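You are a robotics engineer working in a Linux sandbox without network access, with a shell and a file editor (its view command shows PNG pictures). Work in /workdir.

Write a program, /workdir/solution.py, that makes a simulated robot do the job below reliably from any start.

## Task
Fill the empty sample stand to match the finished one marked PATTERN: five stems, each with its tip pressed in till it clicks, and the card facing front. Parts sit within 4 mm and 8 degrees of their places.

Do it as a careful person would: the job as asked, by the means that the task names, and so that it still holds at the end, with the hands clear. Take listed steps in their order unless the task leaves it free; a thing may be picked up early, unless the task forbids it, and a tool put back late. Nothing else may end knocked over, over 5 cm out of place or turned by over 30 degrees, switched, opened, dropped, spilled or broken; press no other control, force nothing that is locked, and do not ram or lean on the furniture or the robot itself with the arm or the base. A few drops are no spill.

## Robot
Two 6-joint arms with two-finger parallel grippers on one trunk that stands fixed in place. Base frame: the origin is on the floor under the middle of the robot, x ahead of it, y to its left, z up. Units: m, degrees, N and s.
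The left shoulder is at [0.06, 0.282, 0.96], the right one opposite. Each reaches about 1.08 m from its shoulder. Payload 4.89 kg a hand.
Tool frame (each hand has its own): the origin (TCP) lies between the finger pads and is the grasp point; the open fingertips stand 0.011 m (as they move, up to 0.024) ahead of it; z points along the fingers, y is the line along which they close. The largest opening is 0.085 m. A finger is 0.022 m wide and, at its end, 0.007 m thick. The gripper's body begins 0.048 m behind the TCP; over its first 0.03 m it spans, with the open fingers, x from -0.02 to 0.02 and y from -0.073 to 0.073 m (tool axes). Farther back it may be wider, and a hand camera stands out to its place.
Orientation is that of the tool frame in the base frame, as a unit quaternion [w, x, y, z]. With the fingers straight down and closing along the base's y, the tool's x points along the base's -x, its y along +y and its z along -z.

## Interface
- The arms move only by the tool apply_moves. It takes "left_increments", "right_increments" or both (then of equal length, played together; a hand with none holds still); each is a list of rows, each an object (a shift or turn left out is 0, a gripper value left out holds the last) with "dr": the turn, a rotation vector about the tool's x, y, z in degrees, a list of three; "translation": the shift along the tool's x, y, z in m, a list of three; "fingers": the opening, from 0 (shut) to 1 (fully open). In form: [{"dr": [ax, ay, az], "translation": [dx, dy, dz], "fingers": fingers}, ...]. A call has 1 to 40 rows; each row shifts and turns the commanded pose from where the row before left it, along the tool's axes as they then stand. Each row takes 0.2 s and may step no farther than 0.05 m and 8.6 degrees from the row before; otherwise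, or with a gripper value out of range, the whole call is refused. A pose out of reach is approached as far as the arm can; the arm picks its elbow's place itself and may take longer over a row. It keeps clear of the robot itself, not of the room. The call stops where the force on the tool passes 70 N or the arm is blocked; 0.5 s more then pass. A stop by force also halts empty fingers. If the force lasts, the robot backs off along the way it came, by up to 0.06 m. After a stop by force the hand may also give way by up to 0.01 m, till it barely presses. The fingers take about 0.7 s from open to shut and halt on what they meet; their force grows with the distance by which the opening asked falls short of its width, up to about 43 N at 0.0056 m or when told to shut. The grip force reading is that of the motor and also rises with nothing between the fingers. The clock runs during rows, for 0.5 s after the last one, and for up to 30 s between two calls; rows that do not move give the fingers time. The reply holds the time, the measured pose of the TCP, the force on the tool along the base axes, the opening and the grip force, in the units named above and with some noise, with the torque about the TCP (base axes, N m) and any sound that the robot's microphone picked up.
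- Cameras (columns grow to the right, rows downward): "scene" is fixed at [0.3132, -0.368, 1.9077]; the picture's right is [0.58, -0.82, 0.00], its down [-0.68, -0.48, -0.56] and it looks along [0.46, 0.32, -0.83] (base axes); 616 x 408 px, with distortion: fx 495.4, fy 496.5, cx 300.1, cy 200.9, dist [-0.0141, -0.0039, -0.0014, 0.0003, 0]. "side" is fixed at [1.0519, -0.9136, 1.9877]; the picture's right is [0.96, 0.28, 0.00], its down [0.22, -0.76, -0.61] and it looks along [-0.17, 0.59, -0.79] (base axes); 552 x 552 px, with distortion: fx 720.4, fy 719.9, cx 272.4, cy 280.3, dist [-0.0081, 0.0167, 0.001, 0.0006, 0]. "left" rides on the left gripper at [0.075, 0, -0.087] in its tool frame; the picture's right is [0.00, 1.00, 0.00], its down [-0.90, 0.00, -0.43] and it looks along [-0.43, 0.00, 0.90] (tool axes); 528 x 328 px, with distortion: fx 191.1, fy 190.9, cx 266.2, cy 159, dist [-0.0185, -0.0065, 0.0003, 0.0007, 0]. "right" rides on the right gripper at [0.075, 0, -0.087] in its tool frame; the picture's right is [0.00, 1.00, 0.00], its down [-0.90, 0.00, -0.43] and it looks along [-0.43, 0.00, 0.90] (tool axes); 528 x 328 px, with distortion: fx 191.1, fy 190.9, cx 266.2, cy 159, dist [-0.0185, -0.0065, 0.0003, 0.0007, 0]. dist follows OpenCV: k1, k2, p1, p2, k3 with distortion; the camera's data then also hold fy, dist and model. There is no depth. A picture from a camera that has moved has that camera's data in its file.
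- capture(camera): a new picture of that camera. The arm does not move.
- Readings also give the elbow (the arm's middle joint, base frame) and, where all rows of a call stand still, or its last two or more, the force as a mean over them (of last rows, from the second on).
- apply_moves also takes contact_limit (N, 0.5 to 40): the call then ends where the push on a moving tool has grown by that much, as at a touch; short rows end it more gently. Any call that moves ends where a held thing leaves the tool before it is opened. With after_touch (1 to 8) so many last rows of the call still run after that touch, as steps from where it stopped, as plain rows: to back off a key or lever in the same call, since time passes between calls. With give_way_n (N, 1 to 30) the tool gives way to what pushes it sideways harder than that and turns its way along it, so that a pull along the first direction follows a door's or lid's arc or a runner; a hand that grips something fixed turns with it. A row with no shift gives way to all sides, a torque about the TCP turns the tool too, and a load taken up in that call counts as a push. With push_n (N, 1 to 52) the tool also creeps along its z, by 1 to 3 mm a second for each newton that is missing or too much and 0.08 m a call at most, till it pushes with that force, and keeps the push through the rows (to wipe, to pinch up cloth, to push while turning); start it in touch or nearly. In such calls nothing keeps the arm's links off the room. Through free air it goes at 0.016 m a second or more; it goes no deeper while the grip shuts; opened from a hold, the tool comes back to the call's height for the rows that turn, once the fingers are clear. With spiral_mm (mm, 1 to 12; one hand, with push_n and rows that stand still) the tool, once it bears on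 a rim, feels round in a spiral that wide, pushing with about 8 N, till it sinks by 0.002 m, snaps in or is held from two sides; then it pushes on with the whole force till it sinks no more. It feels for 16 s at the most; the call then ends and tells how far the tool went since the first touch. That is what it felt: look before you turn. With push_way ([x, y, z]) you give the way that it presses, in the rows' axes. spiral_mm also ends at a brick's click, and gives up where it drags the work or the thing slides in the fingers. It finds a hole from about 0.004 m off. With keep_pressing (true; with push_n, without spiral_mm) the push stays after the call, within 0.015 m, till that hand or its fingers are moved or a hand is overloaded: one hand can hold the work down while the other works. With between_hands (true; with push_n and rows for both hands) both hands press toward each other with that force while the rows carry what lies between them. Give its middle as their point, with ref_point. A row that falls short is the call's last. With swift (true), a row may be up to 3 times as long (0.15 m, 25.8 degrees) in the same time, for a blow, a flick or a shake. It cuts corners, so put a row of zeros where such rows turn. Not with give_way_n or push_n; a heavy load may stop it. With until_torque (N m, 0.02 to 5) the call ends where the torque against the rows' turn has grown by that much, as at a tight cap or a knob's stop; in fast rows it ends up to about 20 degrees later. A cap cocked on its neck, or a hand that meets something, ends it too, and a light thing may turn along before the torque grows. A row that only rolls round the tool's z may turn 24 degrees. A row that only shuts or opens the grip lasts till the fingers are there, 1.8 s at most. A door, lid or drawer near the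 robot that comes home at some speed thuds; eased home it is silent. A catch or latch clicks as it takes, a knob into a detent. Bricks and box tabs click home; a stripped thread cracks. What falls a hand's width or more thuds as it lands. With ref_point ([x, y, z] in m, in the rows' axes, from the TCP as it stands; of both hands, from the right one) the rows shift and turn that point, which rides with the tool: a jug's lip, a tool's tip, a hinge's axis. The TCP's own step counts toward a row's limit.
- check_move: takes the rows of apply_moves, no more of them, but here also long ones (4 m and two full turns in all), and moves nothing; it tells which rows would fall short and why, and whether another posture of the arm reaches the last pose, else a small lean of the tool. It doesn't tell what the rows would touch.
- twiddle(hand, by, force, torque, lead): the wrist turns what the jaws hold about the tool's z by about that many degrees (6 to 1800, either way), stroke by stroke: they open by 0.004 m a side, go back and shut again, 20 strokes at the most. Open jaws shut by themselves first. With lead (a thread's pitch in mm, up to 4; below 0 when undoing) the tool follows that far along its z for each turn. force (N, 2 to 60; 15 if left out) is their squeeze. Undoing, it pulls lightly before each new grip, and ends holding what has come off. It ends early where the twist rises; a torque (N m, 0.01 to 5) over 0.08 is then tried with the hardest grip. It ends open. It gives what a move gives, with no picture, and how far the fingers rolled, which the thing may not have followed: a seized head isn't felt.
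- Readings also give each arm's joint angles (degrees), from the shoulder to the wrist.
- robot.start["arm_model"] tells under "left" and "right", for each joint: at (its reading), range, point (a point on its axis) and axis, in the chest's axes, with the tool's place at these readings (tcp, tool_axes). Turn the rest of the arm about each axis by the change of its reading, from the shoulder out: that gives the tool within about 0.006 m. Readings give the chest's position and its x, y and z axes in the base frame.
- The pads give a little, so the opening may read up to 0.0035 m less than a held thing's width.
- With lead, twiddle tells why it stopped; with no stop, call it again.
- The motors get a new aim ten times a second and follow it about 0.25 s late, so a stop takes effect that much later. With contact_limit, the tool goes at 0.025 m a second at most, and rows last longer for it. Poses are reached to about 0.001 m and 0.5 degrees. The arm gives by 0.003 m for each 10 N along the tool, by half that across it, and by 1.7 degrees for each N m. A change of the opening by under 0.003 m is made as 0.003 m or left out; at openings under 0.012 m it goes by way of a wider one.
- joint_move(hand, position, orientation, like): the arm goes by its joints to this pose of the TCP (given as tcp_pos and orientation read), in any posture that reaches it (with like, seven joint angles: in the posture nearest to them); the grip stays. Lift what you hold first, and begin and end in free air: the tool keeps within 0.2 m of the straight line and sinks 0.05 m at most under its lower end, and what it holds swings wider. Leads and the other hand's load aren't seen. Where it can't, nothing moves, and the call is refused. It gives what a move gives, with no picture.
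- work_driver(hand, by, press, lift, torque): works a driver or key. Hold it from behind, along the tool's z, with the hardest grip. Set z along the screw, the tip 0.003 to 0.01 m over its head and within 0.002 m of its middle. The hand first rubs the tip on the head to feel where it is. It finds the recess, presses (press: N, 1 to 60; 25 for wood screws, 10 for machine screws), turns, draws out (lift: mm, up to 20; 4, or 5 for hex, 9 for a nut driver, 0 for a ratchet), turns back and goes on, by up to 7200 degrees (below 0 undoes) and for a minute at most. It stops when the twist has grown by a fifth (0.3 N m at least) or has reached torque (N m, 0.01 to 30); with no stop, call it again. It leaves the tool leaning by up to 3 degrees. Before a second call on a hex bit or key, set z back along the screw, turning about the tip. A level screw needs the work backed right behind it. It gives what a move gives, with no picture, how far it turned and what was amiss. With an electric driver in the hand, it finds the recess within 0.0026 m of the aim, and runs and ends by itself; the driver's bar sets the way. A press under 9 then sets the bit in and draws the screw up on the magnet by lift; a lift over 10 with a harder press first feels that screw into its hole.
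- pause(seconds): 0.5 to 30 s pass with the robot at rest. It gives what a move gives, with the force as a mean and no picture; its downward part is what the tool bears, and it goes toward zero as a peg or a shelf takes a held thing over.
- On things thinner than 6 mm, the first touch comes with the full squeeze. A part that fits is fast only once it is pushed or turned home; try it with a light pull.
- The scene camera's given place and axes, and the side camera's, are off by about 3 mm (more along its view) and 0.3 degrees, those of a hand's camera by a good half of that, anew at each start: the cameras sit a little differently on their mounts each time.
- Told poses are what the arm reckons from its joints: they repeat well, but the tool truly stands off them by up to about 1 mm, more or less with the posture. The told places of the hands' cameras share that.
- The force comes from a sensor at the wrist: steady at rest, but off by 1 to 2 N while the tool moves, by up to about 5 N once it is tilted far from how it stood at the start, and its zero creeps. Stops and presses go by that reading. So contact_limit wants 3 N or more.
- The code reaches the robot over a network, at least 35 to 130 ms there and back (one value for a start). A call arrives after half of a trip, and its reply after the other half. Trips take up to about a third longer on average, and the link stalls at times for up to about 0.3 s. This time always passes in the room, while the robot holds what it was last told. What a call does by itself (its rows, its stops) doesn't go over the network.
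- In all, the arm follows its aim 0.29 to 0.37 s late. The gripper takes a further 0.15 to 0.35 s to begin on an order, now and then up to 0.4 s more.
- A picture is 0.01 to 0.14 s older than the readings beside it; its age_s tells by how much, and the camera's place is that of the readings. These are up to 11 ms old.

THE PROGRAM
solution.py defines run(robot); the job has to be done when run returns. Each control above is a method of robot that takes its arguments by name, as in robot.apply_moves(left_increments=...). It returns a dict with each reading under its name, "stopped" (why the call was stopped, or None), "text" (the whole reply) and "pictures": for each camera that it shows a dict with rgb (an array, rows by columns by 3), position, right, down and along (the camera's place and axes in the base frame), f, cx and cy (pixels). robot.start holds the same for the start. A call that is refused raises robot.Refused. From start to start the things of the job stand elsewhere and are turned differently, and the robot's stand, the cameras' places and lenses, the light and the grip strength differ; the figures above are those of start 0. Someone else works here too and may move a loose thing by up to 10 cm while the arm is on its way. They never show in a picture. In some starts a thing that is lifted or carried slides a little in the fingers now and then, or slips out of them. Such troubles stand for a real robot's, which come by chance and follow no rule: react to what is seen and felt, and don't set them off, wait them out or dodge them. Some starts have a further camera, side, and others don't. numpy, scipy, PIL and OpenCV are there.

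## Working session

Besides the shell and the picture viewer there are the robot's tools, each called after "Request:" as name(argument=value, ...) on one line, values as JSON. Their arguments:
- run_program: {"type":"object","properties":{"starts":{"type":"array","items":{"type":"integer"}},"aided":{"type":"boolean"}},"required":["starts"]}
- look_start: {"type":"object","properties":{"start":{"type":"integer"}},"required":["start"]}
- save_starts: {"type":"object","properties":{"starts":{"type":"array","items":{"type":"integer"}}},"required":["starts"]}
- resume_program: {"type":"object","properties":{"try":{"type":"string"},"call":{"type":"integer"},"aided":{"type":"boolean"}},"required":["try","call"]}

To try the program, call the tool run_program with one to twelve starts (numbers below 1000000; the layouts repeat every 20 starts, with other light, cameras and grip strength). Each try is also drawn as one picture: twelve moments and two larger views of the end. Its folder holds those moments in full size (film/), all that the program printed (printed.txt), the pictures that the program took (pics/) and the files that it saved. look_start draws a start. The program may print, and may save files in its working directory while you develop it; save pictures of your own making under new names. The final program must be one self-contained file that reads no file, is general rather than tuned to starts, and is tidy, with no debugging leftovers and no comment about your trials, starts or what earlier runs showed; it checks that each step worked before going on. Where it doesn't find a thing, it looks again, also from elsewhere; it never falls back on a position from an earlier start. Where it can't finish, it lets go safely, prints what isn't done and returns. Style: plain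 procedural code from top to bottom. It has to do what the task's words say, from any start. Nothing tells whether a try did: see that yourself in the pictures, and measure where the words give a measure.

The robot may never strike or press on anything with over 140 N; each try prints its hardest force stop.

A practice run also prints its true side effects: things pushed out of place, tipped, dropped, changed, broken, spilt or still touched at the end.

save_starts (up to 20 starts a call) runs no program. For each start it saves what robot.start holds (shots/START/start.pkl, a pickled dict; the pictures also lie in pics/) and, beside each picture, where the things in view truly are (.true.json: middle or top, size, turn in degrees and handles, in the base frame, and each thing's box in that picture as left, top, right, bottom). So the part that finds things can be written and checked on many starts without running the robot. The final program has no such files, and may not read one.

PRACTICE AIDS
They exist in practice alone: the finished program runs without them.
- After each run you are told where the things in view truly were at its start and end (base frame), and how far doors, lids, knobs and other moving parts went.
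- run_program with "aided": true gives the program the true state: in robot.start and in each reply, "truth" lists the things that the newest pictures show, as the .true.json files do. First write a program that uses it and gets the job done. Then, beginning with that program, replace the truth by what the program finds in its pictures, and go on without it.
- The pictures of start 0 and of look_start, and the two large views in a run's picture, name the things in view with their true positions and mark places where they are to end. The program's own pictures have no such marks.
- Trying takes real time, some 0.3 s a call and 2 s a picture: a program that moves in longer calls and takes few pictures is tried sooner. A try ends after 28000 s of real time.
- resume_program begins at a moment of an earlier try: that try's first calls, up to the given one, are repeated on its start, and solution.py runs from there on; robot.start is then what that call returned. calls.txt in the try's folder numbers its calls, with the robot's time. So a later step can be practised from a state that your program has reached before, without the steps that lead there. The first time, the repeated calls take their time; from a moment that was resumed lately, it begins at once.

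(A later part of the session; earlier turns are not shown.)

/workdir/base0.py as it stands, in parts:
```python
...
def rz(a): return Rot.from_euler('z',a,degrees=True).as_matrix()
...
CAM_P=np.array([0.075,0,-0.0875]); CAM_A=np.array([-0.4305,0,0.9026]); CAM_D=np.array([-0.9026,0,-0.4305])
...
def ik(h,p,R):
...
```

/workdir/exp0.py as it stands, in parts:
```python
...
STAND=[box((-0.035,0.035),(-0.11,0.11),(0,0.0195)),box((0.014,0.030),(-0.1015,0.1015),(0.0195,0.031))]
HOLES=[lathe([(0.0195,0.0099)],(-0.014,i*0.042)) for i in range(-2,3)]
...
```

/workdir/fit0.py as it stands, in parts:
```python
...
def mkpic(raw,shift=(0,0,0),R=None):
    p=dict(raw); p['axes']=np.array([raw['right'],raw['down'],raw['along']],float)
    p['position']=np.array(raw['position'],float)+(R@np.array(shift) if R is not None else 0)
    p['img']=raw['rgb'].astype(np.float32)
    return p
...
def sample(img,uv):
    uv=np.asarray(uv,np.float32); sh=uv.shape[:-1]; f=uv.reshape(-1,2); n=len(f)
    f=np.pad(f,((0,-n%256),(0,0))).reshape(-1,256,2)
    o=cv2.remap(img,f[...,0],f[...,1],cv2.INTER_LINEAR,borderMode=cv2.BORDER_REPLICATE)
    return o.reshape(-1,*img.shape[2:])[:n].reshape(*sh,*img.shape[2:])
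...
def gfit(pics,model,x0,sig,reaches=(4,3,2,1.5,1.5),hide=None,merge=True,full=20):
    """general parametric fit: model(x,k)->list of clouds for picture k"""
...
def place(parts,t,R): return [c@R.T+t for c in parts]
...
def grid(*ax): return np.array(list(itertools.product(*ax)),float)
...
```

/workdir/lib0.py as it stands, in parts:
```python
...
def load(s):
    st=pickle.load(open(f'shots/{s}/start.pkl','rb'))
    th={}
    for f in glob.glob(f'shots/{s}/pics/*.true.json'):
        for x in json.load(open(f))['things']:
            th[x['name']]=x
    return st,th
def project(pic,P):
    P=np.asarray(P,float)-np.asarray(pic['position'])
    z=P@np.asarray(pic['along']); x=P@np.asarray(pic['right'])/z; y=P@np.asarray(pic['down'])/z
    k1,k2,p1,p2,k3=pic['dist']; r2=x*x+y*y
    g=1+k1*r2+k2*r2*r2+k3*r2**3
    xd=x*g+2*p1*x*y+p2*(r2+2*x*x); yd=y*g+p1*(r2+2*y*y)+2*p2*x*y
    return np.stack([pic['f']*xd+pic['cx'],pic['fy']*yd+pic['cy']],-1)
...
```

```bash
cd /workdir; cat > a2.py <<'E'
from fit0 import *
np.set_printoptions(precision=2,suppress=True,linewidth=200)
out=pickle.load(open('runs/008_start2/steps.pkl','rb'))
c=np.zeros(3);q0=None
CA=np.array([[0,1,0],CAM_D,CAM_A])
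for tag,d,(p,R),pic,j in out:
    A=np.array([pic['right'],pic['down'],pic['along']]); u,s,v=np.linalg.svd(A.T@CA); Rc=u@v
    pc=pic['position']-Rc@CAM_P; c=c+d; qq=ik('right',pc,Rc)
    if q0 is None: q0=qq;p0=pc;R0=Rc;pp=p
    qc=ik('right',p0+c,R0)
    print(tag,'err',(pc-p0-c)*1000,'tcp',(p-pp-c)*1000,'dq mrad',np.radians(qq-q0)*1000,'qerr',np.radians(qq-qc)*1000) if tag!='ax2' else 0
E
python3 a2.py | sed 's/  */ /g'
```

```text
s err [0. 0. 0.] tcp [0. 0. 0.] dq mrad [0. 0. 0. 0. 0. 0.] qerr [0. 0. 0. 0. 0. 0.]
ax0 err [ 0.32 -0.53 0.15] tcp [ 0.3 -0.3 0. ] dq mrad [-1.31 0.25 -0.75 -0.3 -1.19 -0.16] qerr [-1.16 -0.16 0.08 0.14 -1.09 -0.06]
ax0 err [ 0.02 -0.53 0.14] tcp [-0.1 -0.2 0.1] dq mrad [-1.28 0.25 -0.76 -0.32 -1.11 -0.22] qerr [-0.99 -0.57 0.9 0.56 -0.91 -0.01]
ax0 err [-0.28 -0.52 0.15] tcp [-0.4 -0.2 0.1] dq mrad [-1.32 0.26 -0.73 -0.2 -1.25 -0.18] qerr [-0.89 -0.98 1.76 1.1 -0.95 0.13]
ax0 err [0.31 0.08 0.33] tcp [ 0.4 -0.1 0.2] dq mrad [-0.65 1.61 -4.28 -2.47 -0.6 0.03] qerr [-0.08 -0.04 -0.96 -0.73 -0.2 0.44]
ax0 err [0.01 0.08 0.34] tcp [ 0.1 -0.1 0.3] dq mrad [-0.66 1.61 -4.28 -2.47 -0.65 0. ] qerr [ 0.06 -0.46 -0.13 -0.29 -0.15 0.52]
ax0 err [-0.29 0.08 0.33] tcp [-0.2 -0.1 0.3] dq mrad [-0.63 1.61 -4.29 -2.49 -0.53 -0.03] qerr [ 0.23 -0.87 0.69 0.12 0.07 0.59]
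ax0 err [-0.59 0.08 0.34] tcp [-0.5 -0.1 0.2] dq mrad [-0.66 1.61 -4.28 -2.47 -0.65 0. ] qerr [ 0.34 -1.28 1.54 0.58 0.05 0.73]
ax0 err [ 0.64 -0.06 0.26] tcp [0.4 0.3 0.3] dq mrad [-1.49 3.82 -8.19 -3.98 -0.93 -0.33] qerr [-0.35 0.51 -1.54 -0.49 -0.13 0.5 ]
ax0 err [ 0.34 -0.06 0.25] tcp [0.1 0.3 0.4] dq mrad [-1.48 3.81 -8.22 -4.1 -0.88 -0.37] qerr [-0.19 0.09 -0.74 -0.17 0.01 0.56]
ax0 err [ 0.03 -0.05 0.26] tcp [-0.2 0.3 0.3] dq mrad [-1.5 3.81 -8.21 -4.06 -0.96 -0.37] qerr [-0.07 -0.32 0.11 0.3 0.04 0.68]
ax0 err [-0.26 -0.06 0.26] tcp [-0.5 0.3 0.4] dq mrad [-1.48 3.82 -8.19 -3.97 -0.88 -0.36] qerr [ 0.09 -0.73 0.96 0.83 0.21 0.79]
ax0 err [ 0.33 -0.36 0.22] tcp [ 0.4 -0.3 0.2] dq mrad [ -2.43 4.78 -10.33 -5.62 -1.59 -1.02] qerr [-0.71 -0.18 -0.34 -0.38 -0.4 0.23]
ax0 err [0.43 0.46 0.24] tcp [0.4 0.8 0.1] dq mrad [ -1.21 6.01 -12.67 -6.46 -0.67 -0.48] qerr [ 0.65 0.63 -1.86 -0.78 0.63 0.87]
ax0 err [0.13 0.45 0.24] tcp [0.1 0.7 0.1] dq mrad [ -1.21 6.01 -12.67 -6.44 -0.61 -0.38] qerr [ 0.79 0.22 -1.02 -0.33 0.78 1.07]
ax0 err [-0.17 0.45 0.25] tcp [-0.2 0.7 0.1] dq mrad [ -1.22 6.02 -12.64 -6.32 -0.66 -0.34] qerr [ 0.92 -0.19 -0.16 0.23 0.84 1.22]
ax0 err [ 0.12 -0.23 0.15] tcp [ 0.6 -0.1 0.3] dq mrad [ -2.73 6.45 -13.17 -6.63 -1.91 -1.46] qerr [-0.45 -0.17 0.15 0.36 -0.32 0.2 ]
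ax1 err [ 0.02 -0.43 0.16] tcp [ 0.5 -0.4 0.3] dq mrad [ -2.53 6.4 -13.02 -6.45 -1.82 -1.32] qerr [-0.75 -0.47 0.77 0.71 -0.58 -0.03]
ax1 err [-0.09 1.18 0.23] tcp [0. 0.8 0.1] dq mrad [ 0.67 7.61 -15.85 -7.91 0.29 0.96] qerr [ 1.95 0.5 -1.58 -0.59 1.18 1.89]
ax1 err [0.02 0.78 0.24] tcp [0.1 0.5 0.1] dq mrad [ 0.43 7.67 -15.94 -7.86 0.11 0.92] qerr [ 1.21 0.31 -1.19 -0.37 0.65 1.48]
ax1 err [0.02 0.48 0.24] tcp [0.1 0.2 0.1] dq mrad [ 0.43 7.67 -15.94 -7.86 0.11 0.92] qerr [ 0.71 0.07 -0.72 -0.21 0.3 1.12]
ax1 err [0.41 0.69 0.44] tcp [0.4 1.1 0.1] dq mrad [ 1.11 8.27 -17.92 -9.21 0.59 1.18] qerr [ 0.88 0.41 -2.22 -1.4 0.43 1.01]
ax1 err [0.41 0.39 0.45] tcp [0.4 0.8 0. ] dq mrad [ 1.09 8.27 -17.89 -9.11 0.54 1.24] qerr [ 0.36 0.17 -1.71 -1.13 0.03 0.71]
ax1 err [-0.58 0.68 0.36] tcp [-0.5 0.5 0.1] dq mrad [ 2.63 7.59 -16.01 -7.59 1.79 2.29] qerr [ 1.4 -0.76 0.64 0.56 0.93 1.39]
ax1 err [-0.48 0.38 0.35] tcp [-0.4 0.1 0.2] dq mrad [ 2.58 7.72 -16.3 -7.77 1.77 2.28] qerr [ 0.85 -0.87 0.83 0.54 0.56 1.02]
ax1 err [0.02 0.97 0.34] tcp [-0.1 1.1 0.3] dq mrad [ 3.82 9.15 -19.17 -9.21 2.61 3.33] qerr [ 1.58 0.3 -1.56 -0.73 1.05 1.7 ]
ax1 err [0.02 0.67 0.35] tcp [-0.1 0.7 0.3] dq mrad [ 3.79 9.15 -19.14 -9.1 2.54 3.41] qerr [ 1.06 0.06 -1.05 -0.45 0.64 1.42]
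ax1 err [0.02 0.37 0.34] tcp [-0.1 0.4 0.3] dq mrad [ 3.79 9.15 -19.16 -9.16 2.54 3.42] qerr [ 0.55 -0.19 -0.59 -0.34 0.28 1.07]
ax1 err [-0.18 0.88 0.45] tcp [-0.4 1.1 0.2] dq mrad [ 5.2 9.35 -19.89 -9.5 3.42 4.35] qerr [ 1.47 -0.24 -0.84 -0.51 0.82 1.64]
ax1 err [-0.18 0.58 0.57] tcp [-0.4 0.7 0.3] dq mrad [ 5.19 9.18 -19.86 -9.44 3.41 4.42] qerr [ 0.96 -0.66 -0.33 -0.28 0.46 1.34]
ax1 err [-0.18 0.17 0.56] tcp [-0.4 0.4 0.3] dq mrad [ 5.03 9.09 -19.72 -9.47 3.31 4.29] qerr [ 0.3 -1. 0.29 -0.14 0.01 0.85]
ax1 err [0.11 1.19 0.47] tcp [0.2 1.1 0.3] dq mrad [ 7.03 10.78 -22.58 -10.31 4.61 5.68] qerr [ 1.8 0.44 -2.09 -0.81 0.96 1.87]
ax1 err [0.12 0.78 0.48] tcp [0.2 0.8 0.3] dq mrad [ 6.84 10.7 -22.4 -10.21 4.44 5.63] qerr [ 1.11 0.11 -1.43 -0.54 0.44 1.46]
rnd err [0.07 1. 0.33] tcp [0.05 1.34 0.41] dq mrad [ 12.42 4.58 -34.17 -27.88 8.77 9.52] qerr [ 1.66 0.41 -1.86 -1.07 1.26 1.7 ]
rnd err [-0.37 0.72 -0.04] tcp [-0.49 0.85 -0.27] dq mrad [ 17.3 -0.11 -27.42 -25.1 12. 13.07] qerr [1.34 0.25 0. 0.72 0.86 1.49]
rnd err [-0.21 0.46 0.1 ] tcp [-0.23 0.58 0.25] dq mrad [ 22.44 -4.52 -25.53 -26.94 15.56 16.65] qerr [ 0.83 0.03 -0.03 0.49 0.46 0.96]
rnd err [-0.3 1.08 0.7 ] tcp [-0.42 1.29 0.43] dq mrad [ 22.86 -8.67 -33.08 -38.41 15.9 16.96] qerr [ 1.9 -0.59 -0.93 -0.7 1.26 1.76]
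rnd err [-0.1 0.97 0.42] tcp [0.17 1.02 0.39] dq mrad [ 23.11 -9.43 -22.52 -28.83 16.22 17.47] qerr [ 1.69 0.03 -1.35 -0.78 1.25 1.93]
rnd err [-0.01 0.88 0.34] tcp [0.18 1.28 0.24] dq mrad [ 21.38 -0.92 -32.41 -30.74 14.75 15.77] qerr [ 1.39 0.12 -1.49 -1.2 0.78 1.26]
rnd err [-0.58 0.88 0.32] tcp [-0.62 1.03 0.2 ] dq mrad [ 21.7 -8.09 -18.26 -23.48 15.38 16.32] qerr [ 1.85 -0.58 0.13 0.02 1.52 1.92]
rnd err [-0.02 0.87 0.54] tcp [-0.05 1.02 0.38] dq mrad [ 26.86 -10.22 -23.81 -30.22 18.89 20.08] qerr [ 1.51 -0.08 -1.34 -0.65 1.17 1.69]
rnd err [-0.36 1.38 0.47] tcp [-0.18 1.3 0.49] dq mrad [ 25.66 -16.3 -10.82 -23.35 17.75 19.22] qerr [ 2.41 0.04 -1.17 -0.16 1.51 2.35]
rnd err [-0.52 0.64 0.52] tcp [-0.23 0.66 0.42] dq mrad [ 29.02 -23.59 -3.89 -24.07 20.27 21.44] qerr [ 1.34 -1.12 0.17 -0.82 0.93 1.37]
rnd err [-0.31 0.38 0.29] tcp [-0.43 0.6 0.04] dq mrad [ 23.57 -18.59 -10.07 -25.44 16.44 17.53] qerr [ 0.78 -0.53 0.3 0.25 0.52 0.99]
rnd err [-0.54 1. 0.4 ] tcp [-0.47 1.25 0.16] dq mrad [ 24.85 -14.59 -22.82 -34.09 17.55 18.56] qerr [ 2.01 -0.51 -0.17 -0.1 1.6 1.99]
rnd err [-0.36 0.81 -0.11] tcp [-0.49 1.05 -0.32] dq mrad [ 18.69 -19.34 -13.52 -30.42 13.14 14.08] qerr [ 1.57 0.43 -0.22 0.57 1.19 1.66]
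rnd err [-0.37 0.6 0.68] tcp [-0.5 0.83 0.91] dq mrad [ 12.31 -19.91 -7.78 -25.59 8.6 9.54] qerr [ 1.18 -1.09 0.07 -0.3 0.82 1.45]
rnd err [0.04 1.05 0.28] tcp [0. 0.9 0.03] dq mrad [ 6.32 -21.32 -2.21 -22.33 4.32 5.45] qerr [ 1.72 0.55 -1.69 -0.51 1.1 2.1 ]
rnd err [-0.61 0.68 0.1 ] tcp [-0.54 0.82 -0.05] dq mrad [ 6.16 -13.7 -1.03 -13.54 4.29 5.13] qerr [ 1.44 -0.33 0.72 0.99 1. 1.7 ]
rnd err [-0.74 1.2 0. ] tcp [-0.96 1.13 -0.2 ] dq mrad [ 11.4 -9.82 -12.97 -21.37 7.98 8.83] qerr [ 2.37 -0.01 0.11 0.4 1.68 2.27]
rnd err [-0.23 1.18 0.63] tcp [-0.35 0.91 0.56] dq mrad [ 16.44 -8.78 -10.26 -16.44 11.31 12.61] qerr [ 2.01 -0.3 -1.24 -0.71 1.23 2.13]
rnd err [-0.05 1.18 0.6 ] tcp [-0.27 1.19 0.46] dq mrad [ 10.97 -11.85 -13.16 -23.36 7.47 8.41] qerr [ 1.92 -0.08 -1.8 -1.36 1.15 1.83]
rnd err [-0.27 0.11 0.6 ] tcp [-0.2 0.47 0.44] dq mrad [ 2.97 -14.56 -4.09 -17.68 2.25 2.82] qerr [ 0.4 -1.21 0.58 0.01 0.46 0.95]
rnd err [-1. 0.78 0.33] tcp [-1.02 0.9 0.18] dq mrad [ 6.11 -6.26 -4.25 -9.33 4.37 4.66] qerr [ 1.84 -1.22 1.57 1. 1.39 1.55]
rnd err [-0.27 0.54 0.78] tcp [-0.48 0.85 0.62] dq mrad [ 8.13 -7.87 3.46 -2.84 5.52 6.24] qerr [ 0.98 -1.22 -0.11 -0.65 0.53 1.04]
rnd err [0.12 0.87 0.48] tcp [0.01 0.99 0.32] dq mrad [11.04 2.33 -1.21 3. 7.58 8.44] qerr [ 1.35 0.14 -1.65 -0.83 0.81 1.4 ]
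rnd err [-0.36 1.03 0.36] tcp [-0.39 1.08 0.35] dq mrad [17.61 7.93 -8.43 1.75 12.38 13.45] qerr [ 1.93 -0.26 -0.75 -0.68 1.43 2.06]
```

```bash
cd /workdir; cat > a3.py <<'E'
from fit0 import *
np.set_printoptions(precision=2,suppress=True,linewidth=200)
out=pickle.load(open('runs/008_start2/steps.pkl','rb'))
fs=sorted(glob.glob('runs/008_start2/pics/*_right.png'))[1:]
print(len(fs),len(out))
ims=[cv2.imread(f)[...,::-1].copy() for f in fs]
pic0=mkpic(dict(out[0][3],rgb=ims[0]))
exec(open('exp0.py').read())
st,_,_=gfit([pic0],lambda x,k:place(STAND+HOLES,x[:3],rz(x[3])),[0.699,-0.033,0.75,5],(0.003,0.003,0.001,1),merge=False,full=12); print(st,_)
g=lambda i:cv2.GaussianBlur(cv2.cvtColor(i,cv2.COLOR_RGB2GRAY).astype(np.float32),(0,0),1)
# direct photometric alignment on the plane z=0.76
P=grid(np.arange(0.64,0.76,0.001),np.arange(-0.16,0.10,0.001),[0.765]); uv=project(pic0,P); ok=(uv[:,1]>5)&(uv[:,1]<175)&(uv[:,0]>5)&(uv[:,0]<520); P=P[ok]; print(ok.sum())
ref=sample(g(ims[0]),project(pic0,P))
from scipy.optimize import least_squares
from scipy.ndimage import map_coordinates
c=np.zeros(3); x=np.zeros(5)
for k,((tag,d,(p,R),pic,j),im) in enumerate(zip(out,ims)):
    c=c+d; G=g(im); x[:3]+=d*1000
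    pk_=mkpic(dict(pic,rgb=im)); pk_['position']=pic0['position']
    f=lambda x:map_coordinates(G,project(pk_,P-x[:3]/1000)[:,::-1].T,order=1)*(1+x[3])+x[4]-ref
    x=least_squares(f,x,x_scale=[1,1,1,0.01,1],diff_step=None,loss='soft_l1',f_scale=5).x
    if k<20 or 33<k<40 or k>60: print(tag,'seen-cmd',x[:3]-c*1000,' cam-cmd',(pic['position']-pic0['position']-c)*1000,' tcp-cmd',(p-out[0][2][0]-c)*1000)
E
python3 a3.py | sed 's/  */ /g'
```

```text
73 73
[ 0.7 -0.03 0.75 4.38] 0.25105595257124486
20238
s seen-cmd [-0. -0. -0.] cam-cmd [0. 0. 0.] tcp-cmd [0. 0. 0.]
ax0 seen-cmd [ 0.38 -0.36 0. ] cam-cmd [ 0.3 -0.5 0.1] tcp-cmd [ 0.3 -0.3 0. ]
ax0 seen-cmd [-0.07 -0.53 0.21] cam-cmd [ 0. -0.5 0.1] tcp-cmd [-0.1 -0.2 0.1]
ax0 seen-cmd [-0.45 -0.72 0.31] cam-cmd [-0.3 -0.5 0.1] tcp-cmd [-0.4 -0.2 0.1]
ax0 seen-cmd [ 0.18 -0.66 0.63] cam-cmd [0.3 0.1 0.3] tcp-cmd [ 0.4 -0.1 0.2]
ax0 seen-cmd [-0.09 -0.7 0.67] cam-cmd [-0. 0.1 0.3] tcp-cmd [ 0.1 -0.1 0.3]
ax0 seen-cmd [-0.39 -0.73 0.69] cam-cmd [-0.3 0.1 0.3] tcp-cmd [-0.2 -0.1 0.3]
ax0 seen-cmd [-0.69 -0.77 0.7 ] cam-cmd [-0.6 0.1 0.3] tcp-cmd [-0.5 -0.1 0.2]
ax0 seen-cmd [ 0.28 -0.5 0.81] cam-cmd [0.6 0. 0.2] tcp-cmd [0.4 0.3 0.3]
ax0 seen-cmd [ 0.08 -0.52 0.75] cam-cmd [0.3 0. 0.2] tcp-cmd [0.1 0.3 0.4]
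ax0 seen-cmd [-0.24 -0.48 0.76] cam-cmd [0. 0. 0.2] tcp-cmd [-0.2 0.3 0.3]
ax0 seen-cmd [-0.56 -0.47 0.76] cam-cmd [-0.3 0. 0.2] tcp-cmd [-0.5 0.3 0.4]
ax0 seen-cmd [ 0.06 -0.59 0.76] cam-cmd [ 0.3 -0.3 0.2] tcp-cmd [ 0.4 -0.3 0.2]
ax0 seen-cmd [ 0.23 -0.47 0.83] cam-cmd [0.4 0.5 0.2] tcp-cmd [0.4 0.8 0.1]
ax0 seen-cmd [-0.01 -0.3 0.91] cam-cmd [0.1 0.5 0.2] tcp-cmd [0.1 0.7 0.1]
ax0 seen-cmd [-0.35 -0.27 0.93] cam-cmd [-0.2 0.5 0.2] tcp-cmd [-0.2 0.7 0.1]
ax0 seen-cmd [ 0.29 -0.52 0.87] cam-cmd [ 0.1 -0.2 0.1] tcp-cmd [ 0.6 -0.1 0.3]
ax1 seen-cmd [ 0.37 -0.74 0.76] cam-cmd [ 0. -0.4 0.1] tcp-cmd [ 0.5 -0.4 0.3]
ax1 seen-cmd [-0.05 -0.54 0.87] cam-cmd [-0.1 1.2 0.2] tcp-cmd [0. 0.8 0.1]
ax1 seen-cmd [-0.05 -0.52 0.88] cam-cmd [0. 0.8 0.2] tcp-cmd [0.1 0.5 0.1]
ax2 seen-cmd [-0.3 0.35 1.01] cam-cmd [-0.1 1. 0.7] tcp-cmd [-0.3 1.3 0.4]
ax2 seen-cmd [-0.49 0.39 0.96] cam-cmd [-0.1 1. 0.4] tcp-cmd [-0.3 1.2 0. ]
ax2 seen-cmd [-0.3 0.53 1.02] cam-cmd [-0.3 1.1 0.5] tcp-cmd [-0.4 1.1 0.4]
ax2 seen-cmd [-0.43 0.56 0.99] cam-cmd [-0.3 1.1 0.2] tcp-cmd [-0.4 1.1 0. ]
ax2 seen-cmd [-0.5 0.38 0.8 ] cam-cmd [-0.3 1.1 -0.1] tcp-cmd [-0.4 1.1 -0.3]
ax2 seen-cmd [-0.22 0.56 1.11] cam-cmd [-0.4 1.4 0.5] tcp-cmd [-0.4 1. 0.5]
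rnd seen-cmd [-0.34 0.82 0.81] cam-cmd [-0.39 0.85 -0.12] tcp-cmd [-0.49 1.05 -0.32]
rnd seen-cmd [-0.27 0.79 1.32] cam-cmd [-0.4 0.63 0.61] tcp-cmd [-0.5 0.83 0.91]
rnd seen-cmd [-0.22 0.75 1.48] cam-cmd [0. 1.1 0.23] tcp-cmd [0. 0.9 0.03]
rnd seen-cmd [-0.52 0.73 0.52] cam-cmd [-0.64 0.72 0.05] tcp-cmd [-0.54 0.82 -0.05]
rnd seen-cmd [-0.57 0.88 0.66] cam-cmd [-0.76 1.23 0. ] tcp-cmd [-0.96 1.13 -0.2 ]
rnd seen-cmd [-0.37 0.69 1.42] cam-cmd [-0.25 1.21 0.56] tcp-cmd [-0.35 0.91 0.56]
rnd seen-cmd [-0.32 0.36 1.92] cam-cmd [-0.07 1.19 0.56] tcp-cmd [-0.27 1.19 0.46]
rnd seen-cmd [-0.36 0.1 1.29] cam-cmd [-0.3 0.17 0.54] tcp-cmd [-0.2 0.47 0.44]
rnd seen-cmd [-0.72 0.84 0.27] cam-cmd [-1.02 0.8 0.28] tcp-cmd [-1.02 0.9 0.18]
rnd seen-cmd [-0.28 1.38 0.46] cam-cmd [-0.28 0.55 0.72] tcp-cmd [-0.48 0.85 0.62]
rnd seen-cmd [-0.27 1.05 0.25] cam-cmd [0.11 0.89 0.42] tcp-cmd [0.01 0.99 0.32]
rnd seen-cmd [-0.63 1.3 0.13] cam-cmd [-0.39 1.08 0.35] tcp-cmd [-0.39 1.08 0.35]
```

```bash
cd /workdir && ls && cat lib0.py base0.py
```

```text
a2.py
a3.py
base0.py
dump.py
e1.py
e2.py
exp0.py
fit0.py
lib0.py
mk.sh
pics
runs
shots
solution.py
start0
v
import json,pickle,glob
import numpy as np, cv2
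def load(s):
    st=pickle.load(open(f'shots/{s}/start.pkl','rb'))
    th={}
    for f in glob.glob(f'shots/{s}/pics/*.true.json'):
        for x in json.load(open(f))['things']:
            th[x['name']]=x
    return st,th
def project(pic,P):
    P=np.asarray(P,float)-np.asarray(pic['position'])
    z=P@np.asarray(pic['along']); x=P@np.asarray(pic['right'])/z; y=P@np.asarray(pic['down'])/z
    k1,k2,p1,p2,k3=pic['dist']; r2=x*x+y*y
    g=1+k1*r2+k2*r2*r2+k3*r2**3
    xd=x*g+2*p1*x*y+p2*(r2+2*x*x); yd=y*g+p1*(r2+2*y*y)+2*p2*x*y
    return np.stack([pic['f']*xd+pic['cx'],pic['fy']*yd+pic['cy']],-1)
def ortho(pic,x0,x1,y0,y1,z,res):
    xs=np.arange(x1,x0,-res); ys=np.arange(y1,y0,-res)
    X,Y=np.meshgrid(xs,ys,indexing='ij')
    uv=project(pic,np.stack([X,Y,np.full_like(X,z)],-1)).astype(np.float32)
    return cv2.remap(pic['rgb'],uv[...,0],uv[...,1],cv2.INTER_CUBIC)
def sheet(ims,cols,out,scale=1,labels=None):
    ims=[cv2.resize(np.ascontiguousarray(i),None,fx=scale,fy=scale,interpolation=cv2.INTER_CUBIC) if scale!=1 else np.ascontiguousarray(i).copy() for i in ims]
    h=max(i.shape[0] for i in ims); w=max(i.shape[1] for i in ims)
    rows=(len(ims)+cols-1)//cols
    S=np.zeros((rows*h,cols*w,3),np.uint8)
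    for k,i in enumerate(ims):
        if i.ndim==2: i=np.dstack([i]*3)
        if labels: cv2.putText(i,str(labels[k]),(3,14),0,0.5,(255,255,0),1)
        S[k//cols*h:k//cols*h+i.shape[0],k%cols*w:k%cols*w+i.shape[1]]=i
    cv2.imwrite(out,S[...,::-1])
def pk(f):
    return list(pickle.load(open(f,'rb'))['pictures'].values())[0]
def pks(f):
    d=pickle.load(open(f,'rb')); return list(d['pictures'].values())[0],d['state']
def plane_view(pic,o,ex,ey,xr,yr,res,grid=0.01,gamma=1.0):
    xs=np.arange(xr[0],xr[1],res); ys=np.arange(yr[0],yr[1],res)
    X,Y=np.meshgrid(xs,ys)
    P=np.asarray(o)+X[...,None]*np.asarray(ex)+Y[...,None]*np.asarray(ey)
    uv=project(pic,P).astype(np.float32)
    im=cv2.remap(pic['rgb'],uv[...,0],uv[...,1],cv2.INTER_CUBIC)
    im=(255*(im/255.)**gamma).astype(np.uint8)
    if grid:
        ov=im.copy()
        for g in np.arange(np.ceil(xr[0]/grid),xr[1]/grid):
            c=int(round((g*grid-xr[0])/res)); cv2.line(ov,(c,0),(c,im.shape[0]),(255,0,0) if g==0 else (0,255,255),1)
            if g%2==0: cv2.putText(im,'%g'%round(g*grid*1000,1),(c+1,10),0,0.33,(255,255,0),1);cv2.putText(ov,'%g'%round(g*grid*1000,1),(c+1,10),0,0.33,(255,255,0),1)
        for g in np.arange(np.ceil(yr[0]/grid),yr[1]/grid):
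            c=int(round((g*grid-yr[0])/res)); cv2.line(ov,(0,c),(im.shape[1],c),(255,0,0) if g==0 else (0,255,255),1)
            if g%2==0: cv2.putText(im,'%g'%round(g*grid*1000,1),(1,c-1),0,0.33,(255,255,0),1);cv2.putText(ov,'%g'%round(g*grid*1000,1),(1,c-1),0,0.33,(255,255,0),1)
        im=cv2.addWeighted(im,0.72,ov,0.28,0)
    return im
import numpy as np, cv2, time, pickle
from scipy.spatial.transform import Rotation as Rot
def quat2R(q): return Rot.from_quat([q[1],q[2],q[3],q[0]]).as_matrix()
def rz(a): return Rot.from_euler('z',a,degrees=True).as_matrix()
def ry(a): return Rot.from_euler('y',a,degrees=True).as_matrix()
def rx(a): return Rot.from_euler('x',a,degrees=True).as_matrix()
DOWN=np.diag([-1.,1,-1])
S={}
def pose(h):
    r=S['r']; return np.array(r[h+'_tcp_pos']),quat2R(r[h+'_orientation'])
def rows_to(p0,R0,p1,R1,step=0.04,ang=8,fingers=None):
    rv=Rot.from_matrix(R0.T@R1).as_rotvec(degrees=True)
    n=int(max(1,np.ceil(np.linalg.norm(p1-p0)/step),np.ceil(np.linalg.norm(rv)/ang)))
    rows=[];R=R0;dR=Rot.from_rotvec(rv/n,degrees=True).as_matrix()
    for i in range(n):
        row={'translation':(R.T@(p1-p0)/n).tolist(),'dr':(rv/n).tolist()}
        if fingers is not None: row['fingers']=float(fingers)
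        rows.append(row);R=R@dR
    return rows
def play(h,rows,**k):
    for i in range(0,len(rows),40):
        t=time.time()
        r=S['robot'].apply_moves(**{h+'_increments':rows[i:i+40]},**k); S['r']=r
        if r['stopped']: print('  stopped:',r['stopped']); break
    return r
def go(h,p,R,step=0.04,ang=8,fingers=None,**k):
    p0,R0=pose(h)
    r=play(h,rows_to(p0,R0,np.array(p,float),R,step,ang,fingers),**k)
    p1,R1=pose(h)
    print('go',h,np.round(p,4),'err mm',np.round((p1-p)*1000,1),'deg',np.round(Rot.from_matrix(R1@R.T).as_rotvec(degrees=True),2),'F',r[h+'_ft_force'],'open',r[h+'_opening'],'t',r['time_s'],list(r['pictures']))
    return r
def grip(h,w,n=1):
    r=play(h,[{'fingers':float(np.clip(w/0.085,0,1))}]*n)
    print('grip',h,w,r[h+'_opening'],r[h+'_gripper_force'])
    return r
def snap(c,name=None):
    r=S['robot'].capture(camera=c)
    if name:
        pickle.dump(r,open(name+'.pkl','wb'))
    return r['pictures'][c]
def truth(r):
    t=r.get('truth'); 
    if isinstance(t,dict): t=t.get('things',t)
    return {x['name']:x for x in t}
CAM_P=np.array([0.075,0,-0.0875]); CAM_A=np.array([-0.4305,0,0.9026]); CAM_D=np.array([-0.9026,0,-0.4305])
def unit(v): v=np.asarray(v,float); return v/np.linalg.norm(v)
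def tool(az,tilt):
    return rz(az)@ry(-tilt)@DOWN
def view_pose(target,R,dist,up=0,side=0):
    d=unit(CAM_A-np.tan(np.radians(up))*CAM_D+np.tan(np.radians(side))*np.array([0,1,0]))
    return np.array(target)-R@(CAM_P+dist*d)
def snap2(c,name):
    r=S['robot'].capture(camera=c)
    pic=r['pictures'][c]
    pickle.dump({'pictures':{c:pic},'state':{k:v for k,v in S['r'].items() if k not in('pictures',)}},open(name+'.pkl','wb'))
    return pic
SIDE={'left':1,'right':-1}
UP=np.array([0.,0,1])
def turn(axis,deg): return Rot.from_rotvec(np.asarray(axis)*deg,degrees=True).as_matrix()
def fk(h,q):
    s=SIDE[h]; a=np.radians(q); psi=-s*a[0]
    e=np.array([np.cos(psi),np.sin(psi),0]); n=np.array([-e[1],e[0],0])
    w=np.array([0.06,s*0.42,0.96])+0.425*(np.sin(a[1])*e+np.cos(a[1])*UP)+0.392*(np.sin(a[1]+a[2])*e+np.cos(a[1]+a[2])*UP)
    phi=a[1]+a[2]-a[3]; u=np.cos(phi)*e-np.sin(phi)*UP
    z=turn(s*u,q[4]-90)@np.cross(n,u); x=turn(-s*z,q[5])@-u
    return w-s*0.134*n+0.1*u+0.242*z,np.stack([x,np.cross(z,x),z],1)
def ik(h,p,R):
    s=SIDE[h]; z=R[:,2]; d=p-0.242*z-[0.06,s*0.42,0.96]
    psi=np.arctan2(d[1],d[0])+s*np.arcsin(0.134/np.hypot(d[0],d[1]))
    e=np.array([np.cos(psi),np.sin(psi),0]); n=np.array([-e[1],e[0],0])
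    u=unit(np.cross(z,n)); w=d-0.1*u; r,hh=w@e,w[2]; L=np.hypot(r,hh)
    if L>0.8169: return None
    q2=np.arccos((L*L-0.425**2-0.392**2)/(2*0.425*0.392))
    q1=np.arctan2(r,hh)-np.arctan2(0.392*np.sin(q2),0.425+0.392*np.cos(q2))
    phi=np.arctan2(-u[2],u@e); z0=np.cross(n,u)
    q4=np.pi/2+np.arctan2(np.cross(z0,z)@(s*u),z0@z)
    q5=np.arctan2(np.cross(-u,R[:,0])@(-s*z),-u@R[:,0])
    return np.degrees([-s*psi,q1,q2,q1+q2-phi,q4,q5])
def joints(h):
    q=S['r'][h+'_joint angles']; return np.array(q[:2]+q[3:])
```

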